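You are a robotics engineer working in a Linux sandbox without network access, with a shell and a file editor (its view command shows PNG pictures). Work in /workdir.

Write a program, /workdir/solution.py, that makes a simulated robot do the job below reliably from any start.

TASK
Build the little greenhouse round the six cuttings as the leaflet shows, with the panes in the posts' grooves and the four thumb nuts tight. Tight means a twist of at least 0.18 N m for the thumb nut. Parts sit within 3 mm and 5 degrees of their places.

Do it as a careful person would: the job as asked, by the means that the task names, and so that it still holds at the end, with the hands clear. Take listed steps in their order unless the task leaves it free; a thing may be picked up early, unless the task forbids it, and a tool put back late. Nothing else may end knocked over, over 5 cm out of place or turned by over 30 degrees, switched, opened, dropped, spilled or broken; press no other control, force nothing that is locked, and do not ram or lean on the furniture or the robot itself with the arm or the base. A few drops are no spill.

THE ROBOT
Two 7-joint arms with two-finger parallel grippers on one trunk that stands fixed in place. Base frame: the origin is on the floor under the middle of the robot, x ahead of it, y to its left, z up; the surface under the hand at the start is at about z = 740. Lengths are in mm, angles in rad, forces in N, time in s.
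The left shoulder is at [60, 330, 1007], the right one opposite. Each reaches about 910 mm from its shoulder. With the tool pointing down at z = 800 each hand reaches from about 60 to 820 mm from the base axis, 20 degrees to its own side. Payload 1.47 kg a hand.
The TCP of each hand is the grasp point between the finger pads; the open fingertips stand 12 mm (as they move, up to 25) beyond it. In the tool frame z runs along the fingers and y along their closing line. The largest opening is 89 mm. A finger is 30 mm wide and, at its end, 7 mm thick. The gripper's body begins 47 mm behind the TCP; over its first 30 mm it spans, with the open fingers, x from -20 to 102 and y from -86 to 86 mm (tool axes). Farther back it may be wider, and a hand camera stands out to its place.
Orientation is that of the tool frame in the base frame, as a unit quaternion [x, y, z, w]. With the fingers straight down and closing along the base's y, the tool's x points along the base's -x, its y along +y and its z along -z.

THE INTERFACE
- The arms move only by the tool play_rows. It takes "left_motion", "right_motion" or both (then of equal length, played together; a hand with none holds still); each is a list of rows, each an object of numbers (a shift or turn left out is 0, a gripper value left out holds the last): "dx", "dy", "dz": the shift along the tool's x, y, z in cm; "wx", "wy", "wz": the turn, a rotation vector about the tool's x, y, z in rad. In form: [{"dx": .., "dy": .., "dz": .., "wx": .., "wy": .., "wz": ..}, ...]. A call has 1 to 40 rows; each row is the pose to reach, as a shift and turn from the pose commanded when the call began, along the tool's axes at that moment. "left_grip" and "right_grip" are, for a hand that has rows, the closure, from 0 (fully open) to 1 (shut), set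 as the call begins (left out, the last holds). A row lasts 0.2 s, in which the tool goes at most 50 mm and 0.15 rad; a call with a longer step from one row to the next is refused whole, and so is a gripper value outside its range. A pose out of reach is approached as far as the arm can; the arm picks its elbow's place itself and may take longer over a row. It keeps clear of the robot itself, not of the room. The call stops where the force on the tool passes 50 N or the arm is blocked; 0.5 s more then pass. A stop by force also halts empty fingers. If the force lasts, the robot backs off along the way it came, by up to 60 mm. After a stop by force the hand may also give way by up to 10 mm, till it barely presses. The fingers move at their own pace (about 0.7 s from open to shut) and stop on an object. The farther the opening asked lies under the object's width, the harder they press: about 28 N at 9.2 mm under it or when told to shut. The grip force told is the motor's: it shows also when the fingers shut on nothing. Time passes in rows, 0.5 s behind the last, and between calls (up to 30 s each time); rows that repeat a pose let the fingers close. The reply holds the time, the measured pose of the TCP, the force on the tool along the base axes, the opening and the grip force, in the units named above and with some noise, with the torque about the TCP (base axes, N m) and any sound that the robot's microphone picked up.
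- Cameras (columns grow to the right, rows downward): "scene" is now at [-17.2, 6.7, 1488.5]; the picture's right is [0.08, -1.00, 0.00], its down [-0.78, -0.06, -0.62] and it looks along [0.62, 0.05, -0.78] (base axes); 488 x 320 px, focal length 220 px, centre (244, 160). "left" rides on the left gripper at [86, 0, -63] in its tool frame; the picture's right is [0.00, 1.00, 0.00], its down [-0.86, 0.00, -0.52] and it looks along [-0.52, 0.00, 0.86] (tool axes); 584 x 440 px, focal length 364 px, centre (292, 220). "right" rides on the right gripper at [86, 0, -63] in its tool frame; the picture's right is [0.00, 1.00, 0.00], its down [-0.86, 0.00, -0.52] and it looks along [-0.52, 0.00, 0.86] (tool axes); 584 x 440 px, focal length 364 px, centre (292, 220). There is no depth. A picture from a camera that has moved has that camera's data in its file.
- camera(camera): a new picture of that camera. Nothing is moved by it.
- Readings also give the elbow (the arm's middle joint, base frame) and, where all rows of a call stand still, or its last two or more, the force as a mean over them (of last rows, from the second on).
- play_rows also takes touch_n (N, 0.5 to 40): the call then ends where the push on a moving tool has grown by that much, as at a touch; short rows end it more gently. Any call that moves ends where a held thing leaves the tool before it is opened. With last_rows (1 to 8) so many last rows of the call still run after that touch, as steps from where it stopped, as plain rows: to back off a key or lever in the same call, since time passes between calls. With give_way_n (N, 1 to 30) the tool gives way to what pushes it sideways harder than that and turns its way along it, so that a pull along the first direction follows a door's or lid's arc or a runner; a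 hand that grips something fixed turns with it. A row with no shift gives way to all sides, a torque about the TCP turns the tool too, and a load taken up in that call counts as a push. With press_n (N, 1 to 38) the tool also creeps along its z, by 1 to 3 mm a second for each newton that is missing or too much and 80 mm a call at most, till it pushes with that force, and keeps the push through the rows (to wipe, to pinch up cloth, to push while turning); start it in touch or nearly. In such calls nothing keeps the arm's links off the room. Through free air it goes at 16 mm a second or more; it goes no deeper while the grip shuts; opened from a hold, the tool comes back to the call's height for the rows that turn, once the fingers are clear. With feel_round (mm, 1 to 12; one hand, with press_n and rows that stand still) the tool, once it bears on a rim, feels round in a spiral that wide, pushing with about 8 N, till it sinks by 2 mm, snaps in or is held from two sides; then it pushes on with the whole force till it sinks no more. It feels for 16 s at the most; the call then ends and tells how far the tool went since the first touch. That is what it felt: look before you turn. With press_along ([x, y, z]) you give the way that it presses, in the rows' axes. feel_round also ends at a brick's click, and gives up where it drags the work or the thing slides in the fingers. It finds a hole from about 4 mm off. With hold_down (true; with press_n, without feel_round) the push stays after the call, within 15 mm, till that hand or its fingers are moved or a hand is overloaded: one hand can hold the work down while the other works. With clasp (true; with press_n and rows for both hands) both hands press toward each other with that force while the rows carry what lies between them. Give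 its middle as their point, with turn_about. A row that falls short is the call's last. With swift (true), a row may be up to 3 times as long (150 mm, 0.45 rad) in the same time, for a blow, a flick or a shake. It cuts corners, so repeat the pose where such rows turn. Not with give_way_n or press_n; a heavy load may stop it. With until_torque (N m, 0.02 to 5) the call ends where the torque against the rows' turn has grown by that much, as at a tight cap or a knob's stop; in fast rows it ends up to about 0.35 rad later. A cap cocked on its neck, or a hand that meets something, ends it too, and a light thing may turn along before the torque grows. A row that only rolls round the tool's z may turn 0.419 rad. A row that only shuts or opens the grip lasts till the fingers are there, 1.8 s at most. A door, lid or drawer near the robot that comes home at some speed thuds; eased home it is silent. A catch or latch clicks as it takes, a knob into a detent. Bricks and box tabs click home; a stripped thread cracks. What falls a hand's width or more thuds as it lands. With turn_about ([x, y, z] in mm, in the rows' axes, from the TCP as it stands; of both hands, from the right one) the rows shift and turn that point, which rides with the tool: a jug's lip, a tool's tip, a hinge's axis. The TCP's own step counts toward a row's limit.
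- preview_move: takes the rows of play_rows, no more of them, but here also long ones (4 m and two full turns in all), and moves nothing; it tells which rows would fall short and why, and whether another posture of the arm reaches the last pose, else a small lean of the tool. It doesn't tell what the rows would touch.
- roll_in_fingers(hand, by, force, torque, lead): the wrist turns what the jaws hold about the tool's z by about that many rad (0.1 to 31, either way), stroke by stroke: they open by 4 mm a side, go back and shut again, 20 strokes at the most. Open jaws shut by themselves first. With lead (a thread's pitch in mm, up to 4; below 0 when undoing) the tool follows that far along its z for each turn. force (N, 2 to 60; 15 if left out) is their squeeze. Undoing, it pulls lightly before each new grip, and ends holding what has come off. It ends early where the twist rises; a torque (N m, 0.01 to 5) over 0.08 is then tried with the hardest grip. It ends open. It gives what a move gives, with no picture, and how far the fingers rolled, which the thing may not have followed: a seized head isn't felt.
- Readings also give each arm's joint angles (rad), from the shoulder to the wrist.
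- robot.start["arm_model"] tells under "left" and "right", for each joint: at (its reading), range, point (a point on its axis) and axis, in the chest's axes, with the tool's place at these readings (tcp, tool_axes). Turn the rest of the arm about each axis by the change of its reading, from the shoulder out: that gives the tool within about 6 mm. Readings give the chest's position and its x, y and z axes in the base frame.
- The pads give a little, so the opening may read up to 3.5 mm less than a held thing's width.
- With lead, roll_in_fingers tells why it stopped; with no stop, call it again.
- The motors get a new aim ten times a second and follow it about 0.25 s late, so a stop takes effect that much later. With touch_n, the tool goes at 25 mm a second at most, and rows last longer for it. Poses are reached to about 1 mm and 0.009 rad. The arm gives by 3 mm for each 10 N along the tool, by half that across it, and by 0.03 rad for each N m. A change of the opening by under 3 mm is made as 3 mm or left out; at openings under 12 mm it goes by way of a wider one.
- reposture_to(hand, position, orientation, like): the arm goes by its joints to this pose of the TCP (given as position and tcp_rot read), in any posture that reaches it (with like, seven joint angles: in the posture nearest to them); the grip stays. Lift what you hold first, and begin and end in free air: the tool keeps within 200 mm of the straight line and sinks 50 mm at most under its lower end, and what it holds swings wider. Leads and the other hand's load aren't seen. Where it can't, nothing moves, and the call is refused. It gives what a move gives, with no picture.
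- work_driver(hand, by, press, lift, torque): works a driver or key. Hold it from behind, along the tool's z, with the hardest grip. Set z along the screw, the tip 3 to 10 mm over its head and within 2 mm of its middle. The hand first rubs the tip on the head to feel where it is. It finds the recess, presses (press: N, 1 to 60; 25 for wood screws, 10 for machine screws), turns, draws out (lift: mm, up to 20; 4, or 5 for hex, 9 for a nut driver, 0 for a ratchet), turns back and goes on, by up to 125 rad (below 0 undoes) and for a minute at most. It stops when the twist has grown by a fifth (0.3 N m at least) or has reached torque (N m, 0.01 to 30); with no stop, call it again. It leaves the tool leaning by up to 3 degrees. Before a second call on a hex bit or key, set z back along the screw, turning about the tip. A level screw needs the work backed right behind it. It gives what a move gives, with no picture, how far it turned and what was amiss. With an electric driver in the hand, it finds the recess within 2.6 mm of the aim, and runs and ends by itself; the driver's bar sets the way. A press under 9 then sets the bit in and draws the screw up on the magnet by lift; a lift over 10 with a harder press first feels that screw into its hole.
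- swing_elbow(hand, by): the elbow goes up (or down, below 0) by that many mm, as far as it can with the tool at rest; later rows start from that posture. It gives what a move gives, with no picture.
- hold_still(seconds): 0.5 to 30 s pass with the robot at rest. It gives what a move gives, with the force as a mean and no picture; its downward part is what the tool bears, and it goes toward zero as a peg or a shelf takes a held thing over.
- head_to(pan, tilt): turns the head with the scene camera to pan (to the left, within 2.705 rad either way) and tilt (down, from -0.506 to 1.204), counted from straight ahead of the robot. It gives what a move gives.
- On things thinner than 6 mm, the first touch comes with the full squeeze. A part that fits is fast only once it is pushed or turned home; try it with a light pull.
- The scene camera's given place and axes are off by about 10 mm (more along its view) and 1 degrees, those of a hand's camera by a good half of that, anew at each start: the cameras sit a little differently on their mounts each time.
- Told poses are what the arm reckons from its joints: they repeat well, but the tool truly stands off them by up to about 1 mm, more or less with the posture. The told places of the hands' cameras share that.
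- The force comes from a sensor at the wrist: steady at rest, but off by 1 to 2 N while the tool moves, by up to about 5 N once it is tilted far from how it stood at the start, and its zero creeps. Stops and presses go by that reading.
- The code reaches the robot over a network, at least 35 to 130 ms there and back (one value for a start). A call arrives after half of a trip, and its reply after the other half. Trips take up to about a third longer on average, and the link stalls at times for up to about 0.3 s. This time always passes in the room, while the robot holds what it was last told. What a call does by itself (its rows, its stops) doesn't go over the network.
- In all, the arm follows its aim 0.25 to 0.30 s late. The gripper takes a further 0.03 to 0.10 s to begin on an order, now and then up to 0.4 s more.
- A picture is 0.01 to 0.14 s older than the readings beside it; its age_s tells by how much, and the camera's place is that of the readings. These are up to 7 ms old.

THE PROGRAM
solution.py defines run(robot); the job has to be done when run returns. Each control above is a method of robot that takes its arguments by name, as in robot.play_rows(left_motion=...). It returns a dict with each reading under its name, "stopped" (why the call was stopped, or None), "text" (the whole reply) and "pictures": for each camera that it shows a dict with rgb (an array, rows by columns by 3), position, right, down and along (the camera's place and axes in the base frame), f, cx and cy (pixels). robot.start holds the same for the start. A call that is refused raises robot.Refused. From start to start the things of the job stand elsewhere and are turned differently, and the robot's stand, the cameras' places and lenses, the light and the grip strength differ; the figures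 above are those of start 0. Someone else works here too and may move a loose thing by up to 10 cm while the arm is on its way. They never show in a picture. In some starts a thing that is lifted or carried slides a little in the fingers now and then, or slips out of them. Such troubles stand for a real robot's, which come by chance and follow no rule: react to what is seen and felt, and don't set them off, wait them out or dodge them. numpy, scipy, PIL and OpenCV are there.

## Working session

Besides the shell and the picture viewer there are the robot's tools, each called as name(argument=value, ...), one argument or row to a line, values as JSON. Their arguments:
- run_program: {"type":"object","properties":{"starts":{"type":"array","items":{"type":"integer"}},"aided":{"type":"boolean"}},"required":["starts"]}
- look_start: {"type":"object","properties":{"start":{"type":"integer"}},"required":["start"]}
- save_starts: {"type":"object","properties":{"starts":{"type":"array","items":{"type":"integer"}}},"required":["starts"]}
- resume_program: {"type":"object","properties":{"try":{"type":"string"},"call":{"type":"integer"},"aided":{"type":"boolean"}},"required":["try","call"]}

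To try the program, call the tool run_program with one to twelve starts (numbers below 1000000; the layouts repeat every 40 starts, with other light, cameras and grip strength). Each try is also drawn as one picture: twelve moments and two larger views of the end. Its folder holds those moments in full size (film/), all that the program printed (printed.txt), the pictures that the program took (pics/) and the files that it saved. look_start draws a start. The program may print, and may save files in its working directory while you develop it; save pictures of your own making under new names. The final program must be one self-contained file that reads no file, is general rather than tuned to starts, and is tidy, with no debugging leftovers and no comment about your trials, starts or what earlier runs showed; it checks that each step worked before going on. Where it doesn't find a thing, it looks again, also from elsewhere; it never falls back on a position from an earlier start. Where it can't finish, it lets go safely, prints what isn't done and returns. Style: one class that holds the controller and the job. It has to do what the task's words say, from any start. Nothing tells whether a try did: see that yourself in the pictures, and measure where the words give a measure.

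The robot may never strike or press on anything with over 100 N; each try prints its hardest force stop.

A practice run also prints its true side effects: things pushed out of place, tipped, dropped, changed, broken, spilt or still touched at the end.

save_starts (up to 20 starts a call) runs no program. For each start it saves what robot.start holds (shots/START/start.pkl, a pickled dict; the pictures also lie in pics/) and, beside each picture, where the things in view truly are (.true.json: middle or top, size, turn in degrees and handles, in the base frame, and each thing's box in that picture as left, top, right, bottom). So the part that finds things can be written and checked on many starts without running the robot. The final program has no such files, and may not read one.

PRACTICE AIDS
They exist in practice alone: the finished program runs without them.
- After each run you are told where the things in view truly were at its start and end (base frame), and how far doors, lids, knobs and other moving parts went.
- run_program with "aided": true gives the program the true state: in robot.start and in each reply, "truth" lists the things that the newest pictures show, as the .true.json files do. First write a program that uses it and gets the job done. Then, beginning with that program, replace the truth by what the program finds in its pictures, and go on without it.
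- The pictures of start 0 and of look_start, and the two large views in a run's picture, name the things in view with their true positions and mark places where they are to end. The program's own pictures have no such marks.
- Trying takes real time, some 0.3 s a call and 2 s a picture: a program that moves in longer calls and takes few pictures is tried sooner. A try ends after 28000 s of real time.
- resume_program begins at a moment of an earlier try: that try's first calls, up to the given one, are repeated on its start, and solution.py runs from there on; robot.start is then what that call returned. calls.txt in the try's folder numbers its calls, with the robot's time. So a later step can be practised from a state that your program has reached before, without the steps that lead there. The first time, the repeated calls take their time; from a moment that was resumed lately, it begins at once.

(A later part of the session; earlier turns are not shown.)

```bash
cd /workdir; sed -n 1,480p src/e_job.py
```

```text
# ---------------------------------------------------------------- the controller and the job

class Setback(Exception):
    """A step didn't work out."""


def new_part(sort, pose, seat=None):
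    return SimpleNamespace(kind=sort, pose=pose, seat=seat, lost=False, parked=0, in_hand=None, width=None)


def board_goal(pose, cost):
    return SimpleNamespace(pose=pose, seat=None, above=LIFT, cost=cost)


class Greenhouse:
    """Moves the arms, keeps track of the parts and builds the greenhouse."""

    def __init__(self, robot):
        self.robot = robot
        self.now = robot.start
        self.mount = {hand: at() for hand in SIDES}
        self.balance = {hand: 1.0 for hand in SIDES}
        self.opening = {hand: OPEN for hand in SIDES}
        self.held = {hand: None for hand in SIDES}
        self.base = self.base_home = self.board = None
        self.keep_free = solid()
        self.parts = []
        self.holders = []
        self.failed = {hand: [] for hand in SIDES}
        self.upset = False
        self.fixtures = solid((250, 1200, -1500, 1500, 0, 955))
        self.random = np.random.default_rng(0)

    # ------------------------------------------------------------ where things are

    def tcp(self, hand):
        T = at(*self.now[hand + '_position'])
        T[:3, :3] = Rotation.from_quat(self.now[hand + '_tcp_rot']).as_matrix()
        return T

    def roll(self, hand):
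        return SIDES[hand] * np.degrees(self.now[hand + '_joint angles'][6])

    def pose(self, part):
        return part.pose if part.seat is None else self.base @ part.seat

    def loose(self, sort):
        return [part for part in self.parts if part.kind is sort and part.seat is None]

    def free_seats(self, sort):
        return [seat for seat in sort.seats if not any(part.seat is seat for part in self.parts)]

    def solids(self, *but, opaque=False):
        """The parts, apart from those named and those in a hand."""
        but += tuple(self.held.values())
        return joined(*[moved(self.pose(part), part.kind.solid) for part in self.parts
                        if not any(part is other for other in but) and not (opaque and part.kind in PANES)])

    def obstacles(self, *but, squeeze=0.0):
        base = solid() if self.base is None else moved(self.base, BASE.solid)
        return joined(self.fixtures, base, shrunk(self.solids(*but), squeeze))

    def blockers(self, *but):
        """What may hide a part from a camera."""
        return joined(moved(self.base, BASE.solid), self.solids(*but, opaque=True))

    def body(self, hand):
        """The gripper with what it holds, in the tool's frame."""
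        part = self.held[hand]
        if part is None:
            return gripper(self.opening[hand])
        return joined(gripper(part.width), moved(part.in_hand, part.kind.solid))

    # ------------------------------------------------------------ moving

    def call(self, control, **arguments):
        """Uses one of the robot's controls and keeps its readings."""
        try:
            reply = getattr(self.robot, control)(**arguments)
        except self.robot.Refused as why:
            raise Setback(f'{control} was refused: {why}') from why
        if control != 'camera':
            self.now = reply
        return reply

    def play(self, hand, poses, start=None, opening=None, **options):
        """Takes the tool through the poses; returns why it was stopped, or None."""
        if opening is not None:
            self.opening[hand] = opening
            options[hand + '_grip'] = float(np.clip(1 - opening / OPEN, 0, 1))
        poses, start, stopped = list(poses), self.tcp(hand) if start is None else start, None
        while poses and not stopped:
            back, rows = inv(start), []
            while poses and len(rows) < 40 and (not rows or norm(turn_of(back @ poses[0])) < 2.6):
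                start = poses.pop(0)
                values = np.r_[carry(back, start[:3, 3]) / 10, turn_of(back @ start)]
                rows.append(dict(zip(('dx', 'dy', 'dz', 'wx', 'wy', 'wz'), values.tolist())))
            stopped = self.call('play_rows', **{hand + '_motion': rows}, **options)['stopped']
        part = self.held[hand]
        if part is not None and ('left the tool' in (stopped or '') or self.now[hand + '_grip_width'] < part.width - 8):
            self.held[hand], part.pose, part.lost = None, self.tcp(hand) @ part.in_hand, True
            log('SLIP', part.kind.name, part.pose[:3, 3], 'since', self.now['clock'] - DEV.t_shut, 'from', DEV.p_shut)  #D
            raise Setback(f'a {part.kind.name} slipped out')
        return stopped

    def shift(self, hand, way, stride=20.0, start=None, **options):
        """Moves the tool in a straight line without turning it."""
        start = self.tcp(hand) if start is None else start
        count = max(1, int(np.ceil(norm(way) / stride)))
        return self.play(hand, [at(*(np.multiply(way, k / count))) @ start for k in range(1, count + 1)], start, **options)

    def nudge(self, hand, now, goal, point, stride=10.0, **options):
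        """Brings a point of the tool's frame nearest to its place at the goal, in the arm's own whole steps."""
        first, last = (Rotation.from_matrix(T[:3, :3]).as_euler('ZYX', degrees=True) for T in (now, goal))
        turns = np.round(2 * wrap(last - first)) / 2

        def pose(share, way):
            return step(now[:3, 3] + share * way, Rotation.from_euler('ZYX', first + share * turns, degrees=True).as_rotvec())

        way = np.round(carry(goal, point) - carry(pose(1, np.zeros(3)), point))
        count = int(np.ceil(max(norm(way) / stride, norm(turns) / 4)))
        return self.play(hand, [pose(min(1, (k + 1) / count), way) for k in range(count + 1)], now, **options) if count else None

    def set_fingers(self, hand, opening):
        self.play(hand, [self.tcp(hand)] * 2, opening=opening)
        return self.now[hand + '_grip_width']

    def route(self, hand, goal):
        """Poses that lead to the goal within reach and clear of everything, or None."""
        start, body, things = self.tcp(hand), self.body(hand), self.obstacles()
        room = [gap(moved(T, body), things) for T in (start, goal)]

        def raised(T, height, lean, inward=0.0, aside=0.0):
            toward = unit((SHOULDERS[hand] - T[:3, 3]) * (1, 1, 0))
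            across = np.cross(UP, toward)
            T = at(*(inward * toward + aside * across + max(0, height - T[2, 3]) * UP)) @ T
            for _ in range(12):
                if arm_state(hand, T)[0][0] < 8:
                    T = (about(T[:3, 3], step((0, 0, 0), 0.04 * across)) if lean else at(*(8 * toward))) @ T
            return T

        def ways():
            yield []
            for height, lean in itertools.product([*range(820, 1000, 22), 1040, 1100], (False, True)):
                yield [raised(start, height, lean), raised(goal, height, lean)]
            for lean in (False, True) * 60:
                height = self.random.uniform(850, 1130)
                yield [raised(T, height - self.random.uniform(0, 60), lean, *self.random.uniform((0, -80), (120, 80)))
                       for T in (start, goal)]

        def passable(poses):
            spare, bend, _ = arm_state(hand, poses)
            if spare.min() < 1 or bend.min() < 15:
                return False
            need = np.minimum(*[min(0.6 * clear, clear - 1) + 0.15 * norm(poses[:, :2, 3] - T[:2, 3], axis=1)
                                for T, clear in zip((start, goal), room)])
            return (gaps(moved(poses, body), things, 15).reshape(len(poses), -1).min(1) >= np.minimum(need, 15)).all()

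        for way in ways():
            stations = [start, *way, goal]
            legs = [(A, B, self.roll(hand) if i < 2 else None)
                    for i, (A, B) in enumerate(zip(stations, stations[1:])) if B is goal or not np.allclose(A, B)]
            if passable(np.concatenate([glide(hand, A, B, 8, 2.5, roll) for A, B, roll in legs])):
                return [T for A, B, roll in legs for T in [*glide(hand, A, B, roll=roll), B]]
        return None

    def travel(self, hand, goal, opening=None):
        """Takes the tool to the goal round whatever is in the way, with the other hand aside."""
        self.rest(*(other for other in SIDES if other != hand))
        self.go(hand, goal, opening)

    def go(self, hand, goal, opening=None):
        if opening is not None:
            self.opening[hand] = opening
        poses = self.route(hand, goal)
        stopped = 'no clear way' if poses is None else self.play(hand, poses, opening=opening)
        if apart(self.tcp(hand), goal) > 10 or norm(turn_of(inv(goal) @ self.tcp(hand))) > 0.06:
            self.failed[hand].append((goal, 8))
            log('  short', goal[:3, 3], goal[:3, 2], goal[:3, 0], np.ravel(arm_state(hand, goal)), (inv(goal) @ self.tcp(hand))[:3, 3], np.degrees(turn_of(inv(goal) @ self.tcp(hand))), np.degrees(self.now[hand + '_joint angles']), self.now['text'][:200].replace('\n', ' '))  #D
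            raise Setback(f'the {hand} hand did not arrive ({stopped or "out of reach"})')

    def rest(self, *hands):
        """Puts hands aside, out of the other's way and of the scene camera's view."""
        for hand in hands:
            home = at(330, 500 * SIDES[hand], 1080) @ DOWN
            if apart(self.tcp(hand), home) > 20:
                self.go(hand, home)

    # ------------------------------------------------------------ looking

    def snap(self, hand):
        """A picture from the hand's camera; its tool is the most exact reading of the tool's pose."""
        view = make_view(self.call('camera', camera=hand)['pictures'][hand], self.mount[hand], self.balance[hand])
        view.tool = view.told @ inv(LENS)
        view.fingers = moved(view.tool, fingers(self.now[hand + '_grip_width']))
        self.dev_view(hand, view)  #D
        return view

    def viewpoint(self, hand, point, distance, turn, slant):
        """A pose of the tool from which its camera sees the point, leaning no more than it must; or None.

        With no slant the camera looks straight down; with the camera's own slant the fingers do.
        """
        toward, things = at(*point) @ rot('z', bearing(point - SHOULDERS[hand])), self.obstacles()
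        for tilt in (0, 10, -10, 20, -20, 30, 40):
            T = toward @ rot('y', -tilt) @ rot('z', turn) @ rot('y', slant) @ at(z=distance) @ NADIR @ inv(LENS)
            if reaches(hand, [T, T @ at(z=10)]) and gap(moved(T, gripper(OPEN)), things) > 15:
                return T
        return None

    def look(self, hand, point, distance, turns=(0,), slant=0.0):
        """Pictures of the point with the camera turned these ways, as far as the hand gets there."""
        views = []
        for turn in turns:
            T = self.viewpoint(hand, np.array(point, float), distance, turn, slant)
            try:
                if T is not None:
                    self.travel(hand, T, OPEN)
                    views.append(self.snap(hand))
            except Setback:
                pass
        return views

    def look_round(self, point, distance):
        """Pictures of the point from all sides, by the hand that gets round it best."""
        turns = (-130, -60, 0, 60, 130)
        hands = sorted(SIDES, key=lambda hand: norm(point - SHOULDERS[hand]))
        hand = min(hands, key=lambda hand: max(1, sum(self.viewpoint(hand, point, distance, turn, SLANT) is None
                                                      for turn in turns)))
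        return self.look(hand, point, distance, turns, SLANT)

    def spot(self):
        """The base's rough place, from the scene camera."""
        self.rest(*SIDES)
        for pan, tilt in ((0, 0.85), (0.3, 0.8), (-0.3, 0.8), (0, 0.65), (0, 1.0)):
            self.call('head_to', pan=pan, tilt=tilt)
            yield from spot_base(make_view(self.call('camera', camera='scene')['pictures']['scene'], at()))

    def sight_base(self, views, near):
        """The base's pose and its support, from anywhere round a rough place."""
        T = top_guesses(views, BASE, near[:2, 3] - 230, near[:2, 3] + 230, range(-12, 13, 2), 2.0, 1)[0]
        return fit(views, BASE.edges, T, (20, 20, 20, 3, 3, 3), solid())

    def calibrate(self, hand):
        """Finds how the hand's camera sits on its mount, and with that the base; returns the pictures."""
        for rough in self.spot() if self.base is None else [self.base] * 2:
            views = self.look(hand, carry(rough, BASE_TOP * UP), 400, (0, -100, -50, 50, 100))
            sightings = [(view, *self.sight_base([view], rough)) for view in views]
            sightings = [(view, T) for view, T, support in sightings if support > 0.3]
            if len(sightings) >= 3:
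                mount, base, scatter = solve_mount(*zip(*sightings))
                log('calibrate', hand, len(sightings), scatter, base[:3, 3])  #D
                if scatter < 2.5:
                    self.mount[hand], self.base = mount, levelled(base, BOARD_Z)
                    for view in views:
                        view.pose = view.told @ mount
                    self.balance[hand] = white_balance(views, self.base)
                    views[0].image *= self.balance[hand]
                    return views[:1]
        raise Setback('the base was not found')

    def scan(self, hand, distance, spots):
        return [view for x, y in spots
                for view in self.look(hand, carry(self.base_home, (x, y * SIDES[hand], BASE_TOP)), distance)]

    def survey(self):
        """Finds the base, the board, the leaflet and all the parts."""
        views = []
        for hand in SIDES:
            views += self.calibrate(hand)
            self.base_home = self.base
            views += self.scan(hand, 400, ((-110, 40), (-90, 230), (-90, 430), (110, 430), (110, 230)))
        low, high, leaflet = survey_board(views, self.base)
        self.board, self.fixtures = (low, high), joined(leaflet, furniture(low, high))
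        log('board', low - self.base[:2, 3], high - self.base[:2, 3], carry(inv(self.base), leaflet[0, 0] - leaflet[0, 1] * 74 - leaflet[0, 3] * 107.5), leaflet[0, 4, 1])  #D
        self.find_missing(views)
        for pane in self.loose(SHORT_PANE) + self.loose(LONG_PANE):
            holders = [block(8, 10, 0, HOLDER_TOP, side * pane.kind.solid[0, 4, 0] * 2 / 3) for side in (1, -1)]
            self.fixtures = joined(self.fixtures, moved(pane.pose, solid(*holders)))
            self.holders.append(levelled(pane.pose, BOARD_Z))

    def missing(self, sort):
        return len(sort.seats) - sum(part.kind is sort for part in self.parts)

    def add(self, sort, T):
        """Takes a sighting for a missing part if nothing else is known to be there."""
        body, middle = moved(T, shrunk(sort.solid, 4)), moved(T, solid(block(1, 1, sort.top / 2, sort.top / 2)))
        clear = gap(body, joined(moved(self.base, BASE.solid), self.solids())) > 0 and gap(middle, self.fixtures) > -3
        self.missing(sort) and log('  add', sort.name, clear, T[:3, 3] - self.base[:3, 3], tilt_of(T), self.dev_error(sort, T))  #D
        if self.missing(sort) and clear:
            self.parts.append(new_part(sort, T))

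    def alike(self, sort):
        """The known things that have that sort's colour."""
        return joined(*[moved(self.pose(part), sort.solid) for part in self.parts if part.kind is sort])

    def find(self, sorts, views, low, high):
        """Adds the missing parts that the views show between low and high; looks closer at tumbled ones."""
        for sort in filter(self.missing, sorts):
            for T, support in standing(views, sort, low, high, self.alike(sort), self.blockers()):
                on_board = (T[:2, 3] > self.board[0] + 3).all() and (T[:2, 3] < self.board[1] - 3).all()
                support > 0.25 and self.missing(sort) and log('  standing', sort.name, support, on_board)  #D
                if support > sort.enough and (on_board or sort not in (POT, NUT)):
                    self.add(sort, T)
        for sort in (POT, NUT):
            seen = []
            while sort in sorts and self.missing(sort) and len(seen) < 6:
                places = [place for place in colour_guesses(views, sort, low, high, self.alike(sort))
                          if all(norm(place - other) > 25 for other in seen)
                          and gap(moved(at(*place), solid(block(1, 1, 0, 1))), self.fixtures) > 0]
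                if not places:
                    break
                seen.append(places[0])
                self.study(sort, places[0])

    def study(self, sort, place):
        """Looks closely for a missing part near the place that may lie any way."""
        views = self.look_round(place, 230)
        self.dev_study(sort, place, views)  #D
        if len(views) >= 2:
            T, support, like = fit_tumbled(views, sort, place, self.alike(sort), self.blockers(), self.random)
            log('  study', sort.name, len(views), place - self.base[:3, 3], support, like)  #D
            if support > 0.3 and like > 0.2:
                self.add(sort, T)

    def find_missing(self, views=()):
        """Searches the whole board for missing parts, from nearer if these views don't show them."""
        order = (ROOF, POST, LONG_PANE, SHORT_PANE, POT, NUT)
        low, high = self.board[0] - 45, self.board[1] + 95
        low[1] -= 50
        if views:
            self.find(order, views, low, high)
        if any(map(self.missing, order)):
            spots = [(x, y) for x in (-150, -10) for y in (70, 240, 410)] + [(150, 410), (150, 260)]
            self.find(order, self.scan('left', 320, spots) + self.scan('right', 320, spots), low, high)

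    def find_lost(self):
        """Looks for each part that was not where it was thought to be, first round about that place."""
        self.dev_refind()  #D
        for part in [part for part in self.parts if part.lost]:
            self.parts = [other for other in self.parts if other is not part]
            place = np.r_[part.pose[:2, 3], BOARD_Z + 20]
            views = self.look_round(place, 340)
            self.dev_study(part.kind, place, views)  #D
            self.find_at_seats(part.kind, views, place)
            self.find([part.kind], views, place[:2] - 150, place[:2] + 150)

    def find_at_seats(self, sort, views, place):
        """Adds a missing part that has come to rest in or just over a seat near the place."""
        for seat in self.free_seats(sort):
            goal = self.base @ seat
            near = seeing(views, carry(goal, sort.top * UP))
            if near and norm(goal[:2, 3] - place[:2]) < 40 and self.missing(sort):
                T, support = fit_seated(near, sort, goal, self.solids(opaque=True))
                log('  at seat', sort.name, support, (inv(goal) @ T)[:3, 3], np.degrees(turn_of(inv(goal) @ T)))  #D
                if support > sort.enough:
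                    self.parts.append(new_part(sort, T, seat if sort is not NUT and sits(inv(goal) @ T) else None))

    def measure_part(self, part, views):
        """Refines the pose of a loose part that should be in view."""
        upright = tilt_of(part.pose) < 3
        slack = (4, 4, 0.5, 0.5, 0.2, 5) if upright else (3, 3, 3, 4, 4, 4)
        T, support = fit(views, part.kind.edges, part.pose, slack, self.blockers(part), (12, 8, 5, 3, 2))
        last = fit(views[-1:], part.kind.edges, T, slack, self.blockers(part), (3,))[1]
        log('  measure', part.kind.name, support, last, (T - part.pose)[:3, 3], self.dev_error(part.kind, T))  #D
        self.dev_draw('measure', views[-1], [(part.kind.edges, T)])  #D
        if min(support, last) < 0.22 or apart(T, part.pose) > 8:
            part.lost = True
            raise Setback(f'a {part.kind.name} is not where it was')
        part.pose = T

    def measure_grip(self, hand, view, slack=None):
        """Refines where the held part sits in the fingers."""
        part = self.held[hand]
        T, support = fit_held(view, part.kind, part.in_hand, slack or part.kind.play)
        log('  grip', part.kind.name, support, (T @ inv(part.in_hand))[:3, 3], np.degrees(turn_of(T @ inv(part.in_hand))))  #D
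        part.in_hand = T

    def measure_pane(self, hand, near):
        """Holds the pane over bare board, near that pose of the tool, and refines where it sits in the fingers."""
        part, things = self.held[hand], self.obstacles()
        shifts = sorted(itertools.product(range(-240, 241, 15), repeat=2), key=norm)
        for T in (at(x, y) @ near for x, y in shifts):
            eye, (corners, out) = (T @ LENS)[:3, 3], pane_end(T, part.kind, part.in_hand)
            rays = np.vstack([corners + way * out for way in np.arange(-8, 15, 4)]) - eye
            spots = eye + rays * (BOARD_Z + 1 - eye[2]) / rays[:, 2:]
            if ((spots[:, :2] > self.board[0] + 10).all() and (spots[:, :2] < self.board[1] - 10).all()
                    and not hidden(eye, spots + 10 * UP, things, 9).any()
                    and reaches(hand, T) and gap(moved(T, self.body(hand)), things) > 8):
                self.travel(hand, T)
                view = self.snap(hand)
                self.measure_grip(hand, view)
                T, support = fit_pane_end(view, part.kind, part.in_hand)
                log('  end', support, (T @ inv(part.in_hand))[:3, 3], np.degrees(turn_of(T @ inv(part.in_hand)))[1])  #D
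                part.in_hand = T if support > 0.5 else part.in_hand
                return

    def measure_base(self, views, hand):
        """Refines the base's pose from its own edges and those of the parts on it."""
        seated = [part for part in self.parts if part.seat is not None]
        edges = np.vstack([BASE.edges] + [carried(part.seat, part.kind.edges)[::3] for part in seated])
        blockers = joined(shrunk(joined(*[moved(self.pose(part), part.kind.solid) for part in seated
                                          if part.kind not in PANES]), 2.5), self.in_view(hand, views))
        T, support = fit(views, edges, self.base, (4, 4, 1, 0.1, 0.1, 1.5), blockers)
        log('  base', support, (T - self.base)[:3, 3], T[:3, 3], swing_twist(T)[1])  #D
        if support < 0.2:
            raise Setback('the base is not where it was')
        self.base = T

    def in_view(self, hand, views):
        """The held part as it stands in the last view."""
        part = self.held[hand]
        return solid() if part is None or part.kind in PANES else moved(views[-1].tool @ part.in_hand, part.kind.solid)

    def measure_seat(self, hand, goal, views):
        """The held part's place, as exactly as the views show the rod or the grooves that it has to meet."""
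        sort, before = self.held[hand].kind, self.base
        if sort is ROOF:
            return goal
        self.measure_base(views, hand)
        goal = levelled(self.base @ inv(before) @ goal, goal[2, 3])
        if sort is NUT:
            tip = at(*goal[:2, 3], self.base[2, 3] + ROD_TIP)
            T, support = fit(views, ROD_EDGES, tip, (1, 1, 0.3, 0.1, 0.1, 0.1), self.in_view(hand, views), (4, 3, 2))
            log('  rod', support, (T - tip)[:3, 3])  #D
            return at(*(T - tip)[:2, 3]) @ goal
        if sort in PANES:
            ends = []
            for side in (1, -1):
                end = carry(goal, (side * (sort.solid[0, 4, 0] + 1), 0, sort.top))
                post = min((self.base @ seat for seat in POST.seats), key=lambda T: norm(T[:3, 3] - end))
                T, support = fit(views, POST.edges, post, (0.7, 0.7, 0.3, 0.2, 0.2, 2), solid(), (3, 2))
                ends.append(carry(T @ inv(post), end))
                log('  groove', support, ends[-1] - end)  #D
            return at(*np.mean(ends, 0)[:2], goal[2, 3]) @ rot('z', bearing(ends[0] - ends[1]))
        return goal

    # ------------------------------------------------------------ choosing grips

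    @staticmethod
    def span(sort, way):
        """How wide the part is between the pads as the tool comes at it."""
        boxes = moved(inv(way.tool), sort.solid)
        return 2 * (abs(boxes[:, 0, 1]) + extents(boxes)[:, 1]).max() if sort is POT else way.width

    def opening_for(self, part, way):
        spare = 22 if tilt_of(part.pose) > 3 else 24 if part.kind in PANES else 13
        return min(OPEN, self.span(part.kind, way) + spare)

    def room_to_take(self, hand, part, way, others):
        """The least clearance while the hand comes at the part, shuts and lifts it."""
        T, wide = part.pose @ way.tool, gripper(self.opening_for(part, way))
        things = joined(others, moved(part.pose, part.kind.solid))
        room = gap(moved(T, wide), things, 8)
        if room < 1 or not reaches(hand, [T @ at(z=-BACK_OFF), at(z=LIFT) @ T]):
            return 0
        return min(room, gap(moved([T @ at(z=-k * BACK_OFF / 3) for k in (1, 2, 3)], wide), things, 8),
                   gap(moved([T, at(z=LIFT / 2) @ T, at(z=LIFT) @ T], gripper(way.width)), others, 8))

    def room_to_put(self, hand, way, goal, things):
        """The least clearance while the hand lowers the part, lets go and backs off."""
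        T = goal.pose @ inv(way.in_hand)
        above = at(z=goal.above) @ T
        if not reaches(hand, [above, T @ at(z=-BACK_OFF)]):
            return 0
        loose = gripper(way.width + RELEASE)
        room = gap(moved(T, loose), things, 8)
        if room < 1:
            return 0
        return min(room, gap(moved([T @ at(z=-k * BACK_OFF / 3) for k in (1, 2, 3)], loose), things, 8),
                   gap(moved([at(z=k * goal.above / 4) @ T for k in (1, 2, 3, 4)], gripper(way.width)), things, 8))

    def plan(self, part, goals, limit, squeeze=0.0, pose=None):
        """The easiest hand, grip and goal by which the part gets to one of the goals, or None.

        With a squeeze the hand may come that much nearer to the other parts than it should.
        With a pose the plan is made as if the part lay there.
        """
        others, best = self.obstacles(part, squeeze=squeeze), None
```

```bash
cd /workdir; sed -n 481,970p src/e_job.py
```

```text
        part = part if pose is None else new_part(part.kind, pose)
        ways = [way for way in part.kind.grips if (way.square or tilt_of(part.pose) < 45)
                and (part.kind is not NUT or goals[0].seat is None or way.cost == 0)]
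        tools, costs = part.pose @ np.array([way.tool for way in ways]), np.array([way.cost for way in ways])
        poses, more = np.array([goal.pose for goal in goals]), np.array([goal.cost for goal in goals])
        options = [(cost, hand, way) for hand in SIDES for cost, way in zip(costs + self.effort(hand, tools), ways)]
        for cost, hand, way in sorted(options, key=lambda option: option[0]):
            if cost + more.min() >= limit:
                break
            room = self.room_to_take(hand, part, way, others)
            totals = cost + self.effort(hand, poses @ inv(way.in_hand)) + more + 3 / room if room >= 1 else []
            for k in np.argsort(totals)[:40]:
                other = self.room_to_put(hand, way, goals[k], others) if totals[k] + 0.4 < limit else 0
                if other >= 1 and totals[k] + 3 / other < limit:
                    limit = totals[k] + 3 / other
                    best = SimpleNamespace(cost=limit, part=part, hand=hand, way=way, goal=goals[k])
        return best

    def effort(self, hand, poses):
        """The strain of each pose, and more where the hand has failed in a pose like it."""
        costs = strain(hand, poses)
        for T, weight in self.failed[hand]:
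            alike = np.einsum('ij,nij->n', T[:3, :3], poses[:, :3, :3]) > 1 + 2 * np.cos(np.radians(4 * weight))
            costs = costs + weight * (alike & (norm(poses[:, :3, 3] - T[:3, 3], axis=1) < 20 * weight))
        return costs

    def seat_goals(self, sort, seats):
        return [SimpleNamespace(pose=levelled(self.base, BOARD_Z) @ seat @ rot('z', turn), seat=seat, above=sort.above, cost=0.0)
                for seat in seats for turn in sort.turns]

    def parking_goals(self, part):
        """Free spots on the board near the part from which a hand takes it easily to its seat."""
        if part.kind in PANES:
            return [board_goal(T @ rot('z', turn), 0.0) for T in self.holders for turn in (0, 180)
                    if gap(moved(T, part.kind.solid), self.solids(part)) > 20]
        low, high = self.board
        lying = tilt_of(part.pose) > 45 and part.kind is not NUT
        radius = 50 if lying else norm(part.kind.solid[:, 4, :2], axis=1).max()
        spots = np.array([(x, y, BOARD_Z) for x in np.arange(low[0] + radius + 8, high[0] - radius, 15)
                          for y in np.arange(low[1] + radius + 8, high[1] - radius - 8, 15)])
        columns = solid(*[block(radius, radius, BOARD_Z + 3, BOARD_Z + 200, x, y) for x, y, _ in spots])
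        things = joined(self.obstacles(part), shrunk(self.keep_free, -18))
        room = gaps(columns, things[(things[:, 0, 2] + extents(things)[:, 2]) > BOARD_Z + 3], 45)
        seats = [(self.base @ seat)[:3, 3] for seat in self.free_seats(part.kind)]
        hand = min(SIDES, key=lambda hand: min(norm(seat - SHOULDERS[hand]) for seat in seats))
        far = norm((spots - SHOULDERS[hand])[:, :2], axis=1)
        costs = norm(spots - part.pose[:3, 3], axis=1) / 300 + ((45 - room) / 20) ** 2 + np.maximum(0, far - 650) / 10
        chosen = []
        for k in np.argsort(costs):
            if room[k] > 8 and len(chosen) < 6 and all(norm(spots[k] - spots[other]) > 50 for other in chosen):
                chosen.append(k)
        stands = [(at(), 0)] + (part.kind.stands if tilt_of(part.pose) > 35 else [])
        goals = []
        for k in chosen:
            places = [at(*spots[k]) @ rot('z', turn) for turn in range(0, 360, 30)]
            upright = [board_goal(T @ stand, costs[k] + cost) for T in places for stand, cost in stands]
            goals += upright
            for T in [T @ part.kind.lying for T in places] if lying and k in chosen[:4] else []:
                later = self.plan(part, upright, 16, pose=T)
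                goals += [board_goal(T @ rot('z', side), later.cost + 2) for side in range(0, 360, 90) if later]
        return goals

    def rod_of(self, nut):
        """The seat, in a list, of the rod on which the nut stands."""
        return [seat for seat in self.free_seats(NUT) if apart(self.base @ seat, nut.pose) < 14
                and norm((self.base @ seat - nut.pose)[:2, 3]) < 4]

    def next_move(self, parts, seats):
        """The easiest move of a part to a seat, or else to a spot from which it can be taken better."""
        best = None
        for part in parts:
            if part.kind is NUT and self.rod_of(part):
                return self.plan(part, self.seat_goals(NUT, self.rod_of(part)), 50)
            if seats and tilt_of(part.pose) < 6:
                limit = best.cost if best else 9 if part.kind in (POT, POST, NUT) and not part.parked else 50
                best = self.plan(part, self.seat_goals(part.kind, seats), limit) or best
        for squeeze in (0, 2, 4):
            for part in parts if best is None else []:
                goals = self.parking_goals(part) if part.kind not in PANES and part.parked < 4 else []
                best = goals and self.plan(part, goals, best.cost if best else 60, squeeze) or best
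        best and log('move', best.part.kind.name, best.hand, 'seat' if best.goal.seat is not None else 'park %.0f' % tilt_of(best.goal.pose), 'lean', best.way.lean, best.cost, best.way.cost, best.part.pose[:3, 3] - self.base[:3, 3], tilt_of(best.part.pose), best.goal.pose[:3, 3] - self.base[:3, 3])  #D
        return best

    # ------------------------------------------------------------ taking and putting

    def take(self, hand, part, way):
        """Comes at the part under the camera's eye and grips it."""
        near, views = part.pose @ way.tool @ at(z=-BACK_OFF), []
        if part.kind is NUT:
            views = self.look_from(hand, [near @ rot('z', turn) for turn in (90, -90, 60, -60)], 1)
        if part.kind in PANES:
            views = self.look_from(hand, [near @ at(y=side) for side in (50, -50)], 1)
        self.travel(hand, near, self.opening_for(part, way))
        views.append(self.snap(hand))
        self.measure_part(part, views)
        self.nudge(hand, views[-1].tool, part.pose @ way.tool @ at(z=10 - BACK_OFF), np.zeros(3))
        blocked = self.nudge(hand, self.tcp(hand), part.pose @ way.tool, np.zeros(3), 5, touch_n=5)
        views.append(self.snap(hand))
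        self.measure_part(part, views)
        off = (inv(views[-1].tool) @ part.pose @ way.tool)[:3, 3]
        self.failed[hand].append((views[-1].tool, 2))
        if blocked and off[2] > 5:
            raise Setback(f'the hand met something on its way to a {part.kind.name}')
        if blocked or norm(off) > 0.8:
            self.nudge(hand, views[-1].tool, part.pose @ way.tool @ at(z=-off[2] - 1 if blocked else 0), np.zeros(3), 2)
        width = self.set_fingers(hand, 0)
        log('  shut', width, off, 'BLOCKED' if blocked else '', self.now[hand + '_wrist_force'])  #D
        if not way.width - 4 < width < way.width + 3:
            part.lost = True
            raise Setback(f'a {part.kind.name} was not gripped')
        self.failed[hand].pop()
        view = self.snap(hand)
        off = (inv(view.tool) @ part.pose @ way.tool)[:3, 3]
        self.held[hand], part.in_hand, part.width = part, at(off[0], 0, off[2]) @ way.in_hand, way.width
        if part.kind is NUT:
            self.measure_grip(hand, view, (2, 0.5, 0.01, 0.01, 0.01, 0.01))
        DEV.t_shut, DEV.p_shut = self.now['clock'], part.pose[:3, 3].copy()  #D

    def lift(self, hand):
        """Raises the held part until it is free of rods, grooves and pockets."""
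        part, things = self.held[hand], self.obstacles()
        T = self.tcp(hand) @ part.in_hand
        free = [z for z in range(0, 170, 6) if gap(moved(at(z=z) @ T, shrunk(part.kind.solid, 1.5)), things) > 0]
        self.shift(hand, max(LIFT, min(free, default=0) + 8) * UP, 5)

    def let_go(self, hand):
        """Opens the fingers a little and draws the hand back."""
        part, self.held[hand] = self.held[hand], None
        part.pose = self.tcp(hand) @ part.in_hand
        self.set_fingers(hand, part.width + RELEASE)
        self.back_off(hand)

    def back_off(self, hand):
        self.shift(hand, -BACK_OFF * self.tcp(hand)[:3, 2], 12)

    def height(self, hand, goal):
        """How far the held part is above its place."""
        return (self.tcp(hand) @ self.held[hand].in_hand)[2, 3] - goal[2, 3]

    def line_up(self, hand, view, goal, height):
        """Brings the held part to a height over its place; tells how far off it was sideways."""
        part = self.held[hand]
        if part.kind is NUT:
            goal = at(*goal[:3, 3]) @ rot('z', swing_twist(view.tool @ part.in_hand)[1])
        off = inv(goal) @ view.tool @ part.in_hand
        log('  off', off[:3, 3], np.degrees(turn_of(off)))  #D
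        self.dev_draw('hover', view, [(part.kind.edges, view.tool @ part.in_hand), (BASE.edges, self.base)] + [(p.kind.edges, self.pose(p)) for p in self.parts if p.seat is not None and p.kind in (POST, ROOF)])  #D
        self.nudge(hand, view.tool, at(z=height) @ goal @ inv(part.in_hand), part.in_hand[:3, 3], 8)
        return abs(off[:2, 3]).max()

    def park(self, hand, goal):
        """Sets the held part down on the board, or a pane between its holders."""
        part = self.held[hand]
        entry = HOLDER_TOP if part.kind in PANES else 6
        self.travel(hand, at(z=LIFT) @ goal @ inv(part.in_hand))
        for probe in PROBES:
            view = self.snap(hand)
            self.measure_grip(hand, view)
            self.line_up(hand, view, goal @ at(*probe), entry + 4)
            self.shift(hand, -(entry + 10) * UP, 2, touch_n=3)
            log('  parked', self.height(hand, goal))  #D
            if part.kind not in PANES or self.height(hand, goal) < 5:
                break
            self.shift(hand, 5 * UP)
        self.let_go(hand)
        part.pose, part.parked = levelled(part.pose, BOARD_Z) if tilt_of(goal) < 45 else goal, part.parked + 1
        self.measure_part(part, [self.snap(hand)])

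    def set_aside(self, hand):
        """Parks the held part with the grip that the hand has on it."""
        part = self.held[hand]
        self.lift(hand)
        part.pose, things = self.tcp(hand) @ part.in_hand, self.obstacles()
        goals = self.parking_goals(part)
        costs = [goal.cost + strain(hand, goal.pose @ inv(part.in_hand))[0] for goal in goals]
        for k in np.argsort(costs)[:300]:
            if self.room_to_put(hand, part, goals[k], things) >= 1:
                return self.park(hand, goals[k].pose)
        raise Setback(f'there is no place to set a {part.kind.name} down')

    def enter(self, hand, goal):
        """Tries to start the held part into its seat; draws back if it meets a rim."""
        sort = self.held[hand].kind
        start = self.height(hand, goal)
        stopped = self.shift(hand, (sort.entry - ENTERED[sort.name] - 1.5 - start) * UP, 1.5, touch_n=3)
        depth = sort.entry - self.height(hand, goal)
        log('  enter', stopped, depth, self.now[hand + '_wrist_force'], self.now[hand + '_wrist_torque'])  #D
        if stopped and depth < ENTERED[sort.name] - 1:
            self.shift(hand, np.round(max(depth + sort.hover, 4)) * UP, 3)
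            return False
        return True

    def press(self, hand, goal, radius=0, force=2.5):
        """Presses the held part down lightly while moving it round; tells how far above its place it ends."""
        start = self.tcp(hand)
        places = [at(radius * x, radius * y) @ start for x, y in ROUND for _ in range(2)] if radius else [start] * 6
        self.play(hand, places, start, press_n=force, press_along=(-start[2, :3]).tolist())
        log('  press', radius, self.height(hand, goal), (self.tcp(hand) - start)[:3, 3], self.now[hand + '_wrist_force'])  #D
        return self.height(hand, goal)

    def look_from(self, hand, poses, count=9):
        """Pictures from the first few of these poses of the tool that are within reach and clear."""
        views = []
        for T in poses:
            if len(views) < count and reaches(hand, T) and gap(moved(T, self.body(hand)), self.obstacles()) > 4:
                self.travel(hand, T)
                views.append(self.snap(hand))
        return views

    def insert(self, hand, goal):
        """Lines the held part up over its seat and starts it in; returns its place as last seen."""
        part = self.held[hand]
        sort, views = part.kind, []
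        above = at(z=sort.above) @ goal @ inv(part.in_hand)
        if sort in PANES:
            views = self.look_from(hand, [above @ at(y=side) for side in (60, -60)])
        if sort is NUT:
            views = self.look_from(hand, [above @ rot('z', turn) for turn in (90, -90, 60, -60)], 1)
        for attempt, probe in enumerate(PROBES):
            if sort in PANES and attempt in (0, 1, 6):
                self.measure_pane(hand, above)
            if attempt == 0 or sort in PANES and attempt in (1, 6):
                self.travel(hand, at(z=sort.above) @ goal @ inv(part.in_hand))
            for look in range(4):
                views = views[:3] + [self.snap(hand)]
                self.measure_grip(hand, views[-1])
                goal = self.measure_seat(hand, goal, views)
                if self.line_up(hand, views[-1], goal @ at(*probe), sort.entry + sort.hover) < 0.8 and (look or attempt):
                    break
            if sort is NUT or self.enter(hand, goal):
                return goal
        raise Setback(f'a {sort.name} does not go into its seat')

    def settle(self, hand, goal):
        """Works the held part down until it sits, or a nut until it stands on its thread.

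        A part that has slid in the fingers may seem to stop a little short; the picture afterwards decides.
        """
        sort = self.held[hand].kind
        low, force = (8.0, 4) if sort is NUT else (2.3, 9)
        for radius in (0, 0, 2, 1, 2, 3, 2):
            if radius:
                self.press(hand, goal, radius)
            if self.height(hand, goal) > low or not radius:
                stopped = self.shift(hand, -(self.height(hand, goal) + 4) * UP, 4, touch_n=force)
                log('  touched', stopped, self.height(hand, goal), self.now[hand + '_wrist_force'])  #D
            if self.press(hand, goal) < low:
                return
        if self.height(hand, goal) > (10.5 if sort is NUT else 12):
            raise Setback(f'a {sort.name} does not go home')

    def tighten(self, hand, goal):
        """Rolls the nut that stands on its rod down until it is tight, and leaves it."""
        part, self.held[hand] = self.held[hand], None
        part.lost = True
        for _ in range(6):
            stopped = self.call('roll_in_fingers', hand=hand, by=25, lead=1, torque=NUT_TORQUE)['stopped'] or ''
            part.pose = self.tcp(hand) @ part.in_hand
            height = part.pose[2, 3] - goal[2, 3]
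            log('  rolled', stopped, height, self.now[hand + '_grip_width'], self.now['text'][-25:].split()[-1])  #D
            if stopped or height < -3:
                break
        self.set_fingers(hand, part.width + 10)
        self.back_off(hand)
        if 'torque' not in stopped:
            raise Setback(f'a thumb nut is not tight ({stopped})')
        part.lost = False

    def confirm(self, hand, part, seat):
        """Checks in pictures that the part which the hand has just left sits in its seat."""
        views, goal, start = [self.snap(hand)], self.base @ seat, self.tcp(hand)
        for turn in (70, -70, None):
            self.measure_base(views, hand)
            goal = self.base @ seat
            T, support = fit_seated(views, part.kind, goal, self.solids(part, opaque=True))
            off = inv(goal) @ T
            self.dev_draw('done', views[-1], [(part.kind.edges, T)])  #D
            log('  confirm', part.kind.name, support, off[:3, 3], np.degrees(turn_of(off)), self.dev_error(part.kind, T))  #D
            if support > 0.25 and sits(off):
                part.seat = seat
                return
            views += self.look_from(hand, [at(z=15) @ start @ rot('z', turn)]) if turn else []
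        part.pose, part.lost = T, support < 0.35
        raise Setback(f'a {part.kind.name} does not sit')

    def carry_out(self, move):
        hand, part, goal, seat = move.hand, move.part, move.goal.pose, move.goal.seat
        if part.kind is ROOF and seat is not None:
            before = self.base
            self.view_base(hand, at(z=ROOF.above) @ goal @ inv(move.way.in_hand))
            goal = levelled(self.base @ inv(before) @ goal, goal[2, 3])
        self.take(hand, part, move.way)
        if not (part.kind is NUT and self.rod_of(part)):
            self.lift(hand)
            if seat is None:
                return self.park(hand, goal)
            goal = self.insert(hand, goal)
        self.settle(hand, goal)
        if part.kind is NUT:
            self.tighten(hand, goal)
        else:
            self.let_go(hand)
        self.confirm(hand, part, seat)

    def view_base(self, hand, near):
        """Measures the base with the empty hand from round about a pose."""
        views = []
        for shift in ((-40, 0, -60), (30, 0, -40), (0, 0, -20)):
            if reaches(hand, near @ at(*shift)):
                self.travel(hand, near @ at(*shift), OPEN)
                views.append(self.snap(hand))
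        self.measure_base(views, hand)

    # ------------------------------------------------------------ the job

    def empty_hands(self):
        """Gets both hands empty and clear of things."""
        for hand in SIDES:
            if self.held[hand] is not None:
                self.set_aside(hand)
            elif gap(moved(self.tcp(hand), self.body(hand)), self.obstacles()) < 15:
                self.set_fingers(hand, max(self.opening[hand], self.now[hand + '_grip_width'] + RELEASE))
                self.back_off(hand)

    def check_base(self):
        """Finds the base afresh, in case it has been moved."""
        hand = 'left' if self.base[1, 3] > 0 else 'right'
        views = self.look(hand, carry(self.base, BASE_TOP * UP), 400, (0, 60))
        try:
            self.measure_base(views, hand)
        except Setback:
            before, self.base = self.base, levelled(self.sight_base(views, self.base)[0], BOARD_Z) if views else self.base
            self.measure_base(views, hand)
            self.base_home = at(*(self.base - before)[:2, 3]) @ self.base_home

    def work_off(self, pending, act):
        """Acts until nothing is pending; after a setback it first finds what has gone astray."""
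        troubles = []
        while len(troubles) < 10:
            try:
                if self.upset:
                    self.empty_hands()
                    self.check_base()
                    self.find_lost()
                    self.upset = False
                if not pending():
                    return
                act()
            except Setback as trouble:
                print('Setback:', trouble)
                log('SETBACK', trouble)  #D
                self.dev_setback(trouble)  #D
                troubles.append(trouble)
                self.upset = True
        raise troubles[-1]

    def move_one(self, *choices):
        """Makes the easiest move for the first of these pairs of parts and seats that allows one."""
        for parts, seats in choices:
            move = self.next_move(parts, seats)
            if move is not None:
                return self.carry_out(move)
        raise Setback('no hand can take the next part')

    def working_place(self):
        """The nearest place of the base at which an upright hand reaches each nut."""
        for back in range(0, 200, 5):
            base = at(x=-back) @ self.base
            tools = [at(*carry(base @ seat, (0, 0, NUT.above + 45))) @ DOWN for seat in NUT.seats]
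            if all(max(arm_state(hand, T)[0][0] for hand in SIDES) > 14 for T in tools):
                break
        return base

    def pinch_for(self, goal):
        """A hand and a grip on a rib between two pockets that serve to draw the base to the goal."""
        things = joined(self.fixtures, self.solids(), moved(self.base, BASE.solid[1:]))
        options = [(way.cost + strain(hand, [T @ way.tool @ at(z=z) for T in (self.base, goal) for z in (0, -90)]).sum(), hand, way)
                   for hand in SIDES for way in RIB_GRIPS]
        for cost, hand, way in sorted(options, key=lambda option: option[0]):
            poses = [self.base @ way.tool @ at(z=-z) for z in range(0, 91, 30)]
            if np.isfinite(cost) and gap(moved(poses, gripper(way.width + 16)), things) > 3:
                return hand, way
        raise Setback('no hand can take hold of the base')

    def near_base(self, sort, margin):
        """The loose parts that lie within a margin of where the base is or is to go."""
        return [part for part in self.loose(sort) if gap(moved(part.pose, sort.solid), self.keep_free, 99) < margin]

    def clear_way(self):
        """Parks a nut that lies in the base's way, or puts a pot that does into a pocket."""
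        self.move_one((self.near_base(POT, 12), self.free_seats(POT)[::-1][:3]), (self.near_base(NUT, 6), []),
                      (self.loose(POT), self.free_seats(POT)[2:]))

    def draw_base(self, goal):
        """Slides the base toward the robot by one of its ribs."""
        hand, way = self.pinch_for(goal)
        self.travel(hand, self.base @ way.tool @ at(z=-90), way.width + 16)
        view = self.snap(hand)
        self.measure_base([view], hand)
        if self.nudge(hand, view.tool, self.base @ way.tool, np.zeros(3), 5, touch_n=5):
            raise Setback('the hand met something on its way to the base')
        width = self.set_fingers(hand, 0)
        start = self.tcp(hand)
        stopped = self.shift(hand, (goal - self.base)[:3, 3], 6)
        log('  drawn', width, stopped, self.now[hand + '_wrist_force'])  #D
        self.base = at(*(self.tcp(hand) - start)[:2, 3]) @ self.base
        self.set_fingers(hand, way.width + 16)
        self.shift(hand, -90 * self.tcp(hand)[:3, 2], 12)
        self.measure_base([self.snap(hand)], hand)

    def push_base_home(self):
        """Pushes the finished greenhouse back to where its base stood."""
        hand = 'left' if self.base[1, 3] > 0 else 'right'
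        pusher = at(-99.5, 0, 16.5) @ rot('y', -58) @ DOWN @ at(z=-fingertip(OPEN))
        self.travel(hand, at(x=-30) @ self.base @ pusher, OPEN)
        for _ in range(3):
            view = self.snap(hand)
            self.measure_base([view], hand)
            way = (self.base_home - self.base)[:3, 3] * (1, 1, 0)
            if way[0] < 2:
                break
            self.nudge(hand, view.tool, at(x=-6) @ self.base @ pusher, np.zeros(3))
            stopped = self.shift(hand, way + (7, 0, 0), 5)
            log('  pushed', way, stopped, self.now[hand + '_wrist_force'])  #D
            self.base = at(*way) @ self.base
            self.shift(hand, (-30, 0, 0))

    def bring_near(self):
        """Draws the base to where all its rods are within reach."""
        goal = self.working_place()
        self.keep_free = moved(goal, solid((-96, 96 + apart(goal, self.base), -124, 124, 0, 200)))
        self.work_off(lambda: (self.base - goal)[0, 3] > 4,
                      lambda: self.clear_way() if self.near_base(POT, 12) + self.near_base(NUT, 6) else self.draw_base(goal))

    def install(self, sort):
        """Puts all the parts of one sort in their places."""
        def act():
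            if self.missing(sort):
                self.find_missing()
            if self.missing(sort) and not self.loose(sort):
                raise Setback(f'a {sort.name} was not found')
            self.move_one((self.loose(sort), self.free_seats(sort)))

        if sort is POST:
            self.work_off(lambda: self.near_base(NUT, 25), lambda: self.move_one((self.near_base(NUT, 25), [])))
        self.work_off(lambda: self.free_seats(sort), act)

    def finish(self):
        """Pushes the greenhouse back to where its base stood and takes the hands away."""
        self.work_off(lambda: (self.base_home - self.base)[0, 3] > 8, self.push_base_home)
        self.rest(*SIDES)

    def give_up(self, trouble):
        """Lets go of whatever is held, takes the hands away and tells what isn't done."""
        for way_out in (self.empty_hands, self.lay_down, lambda: self.rest(*SIDES)):
            try:
                way_out()
            except Setback as more:
                print('Setback:', more)
        print('Stopped:', trouble)
        for sort in filter(self.free_seats, STEPS):
            print(f'Not done: {len(self.free_seats(sort))} x {sort.name}')

    def lay_down(self):
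        """Lowers what a hand still holds until it touches, and lets go of it."""
        for hand in SIDES:
            if self.held[hand] is not None:
                self.shift(hand, (TABLE_Z - self.tcp(hand)[2, 3]) * UP, 5, touch_n=3)
                self.let_go(hand)

    def stages(self):
        return [self.survey, self.bring_near] + [lambda sort=sort: self.install(sort) for sort in STEPS] + [self.finish]


def run(robot):
    job = Greenhouse(robot)
    try:
        for stage in job.stages():
            stage()
    except Setback as trouble:
        job.give_up(trouble)
    else:
        print('The greenhouse is built and its four nuts are tight.')
```

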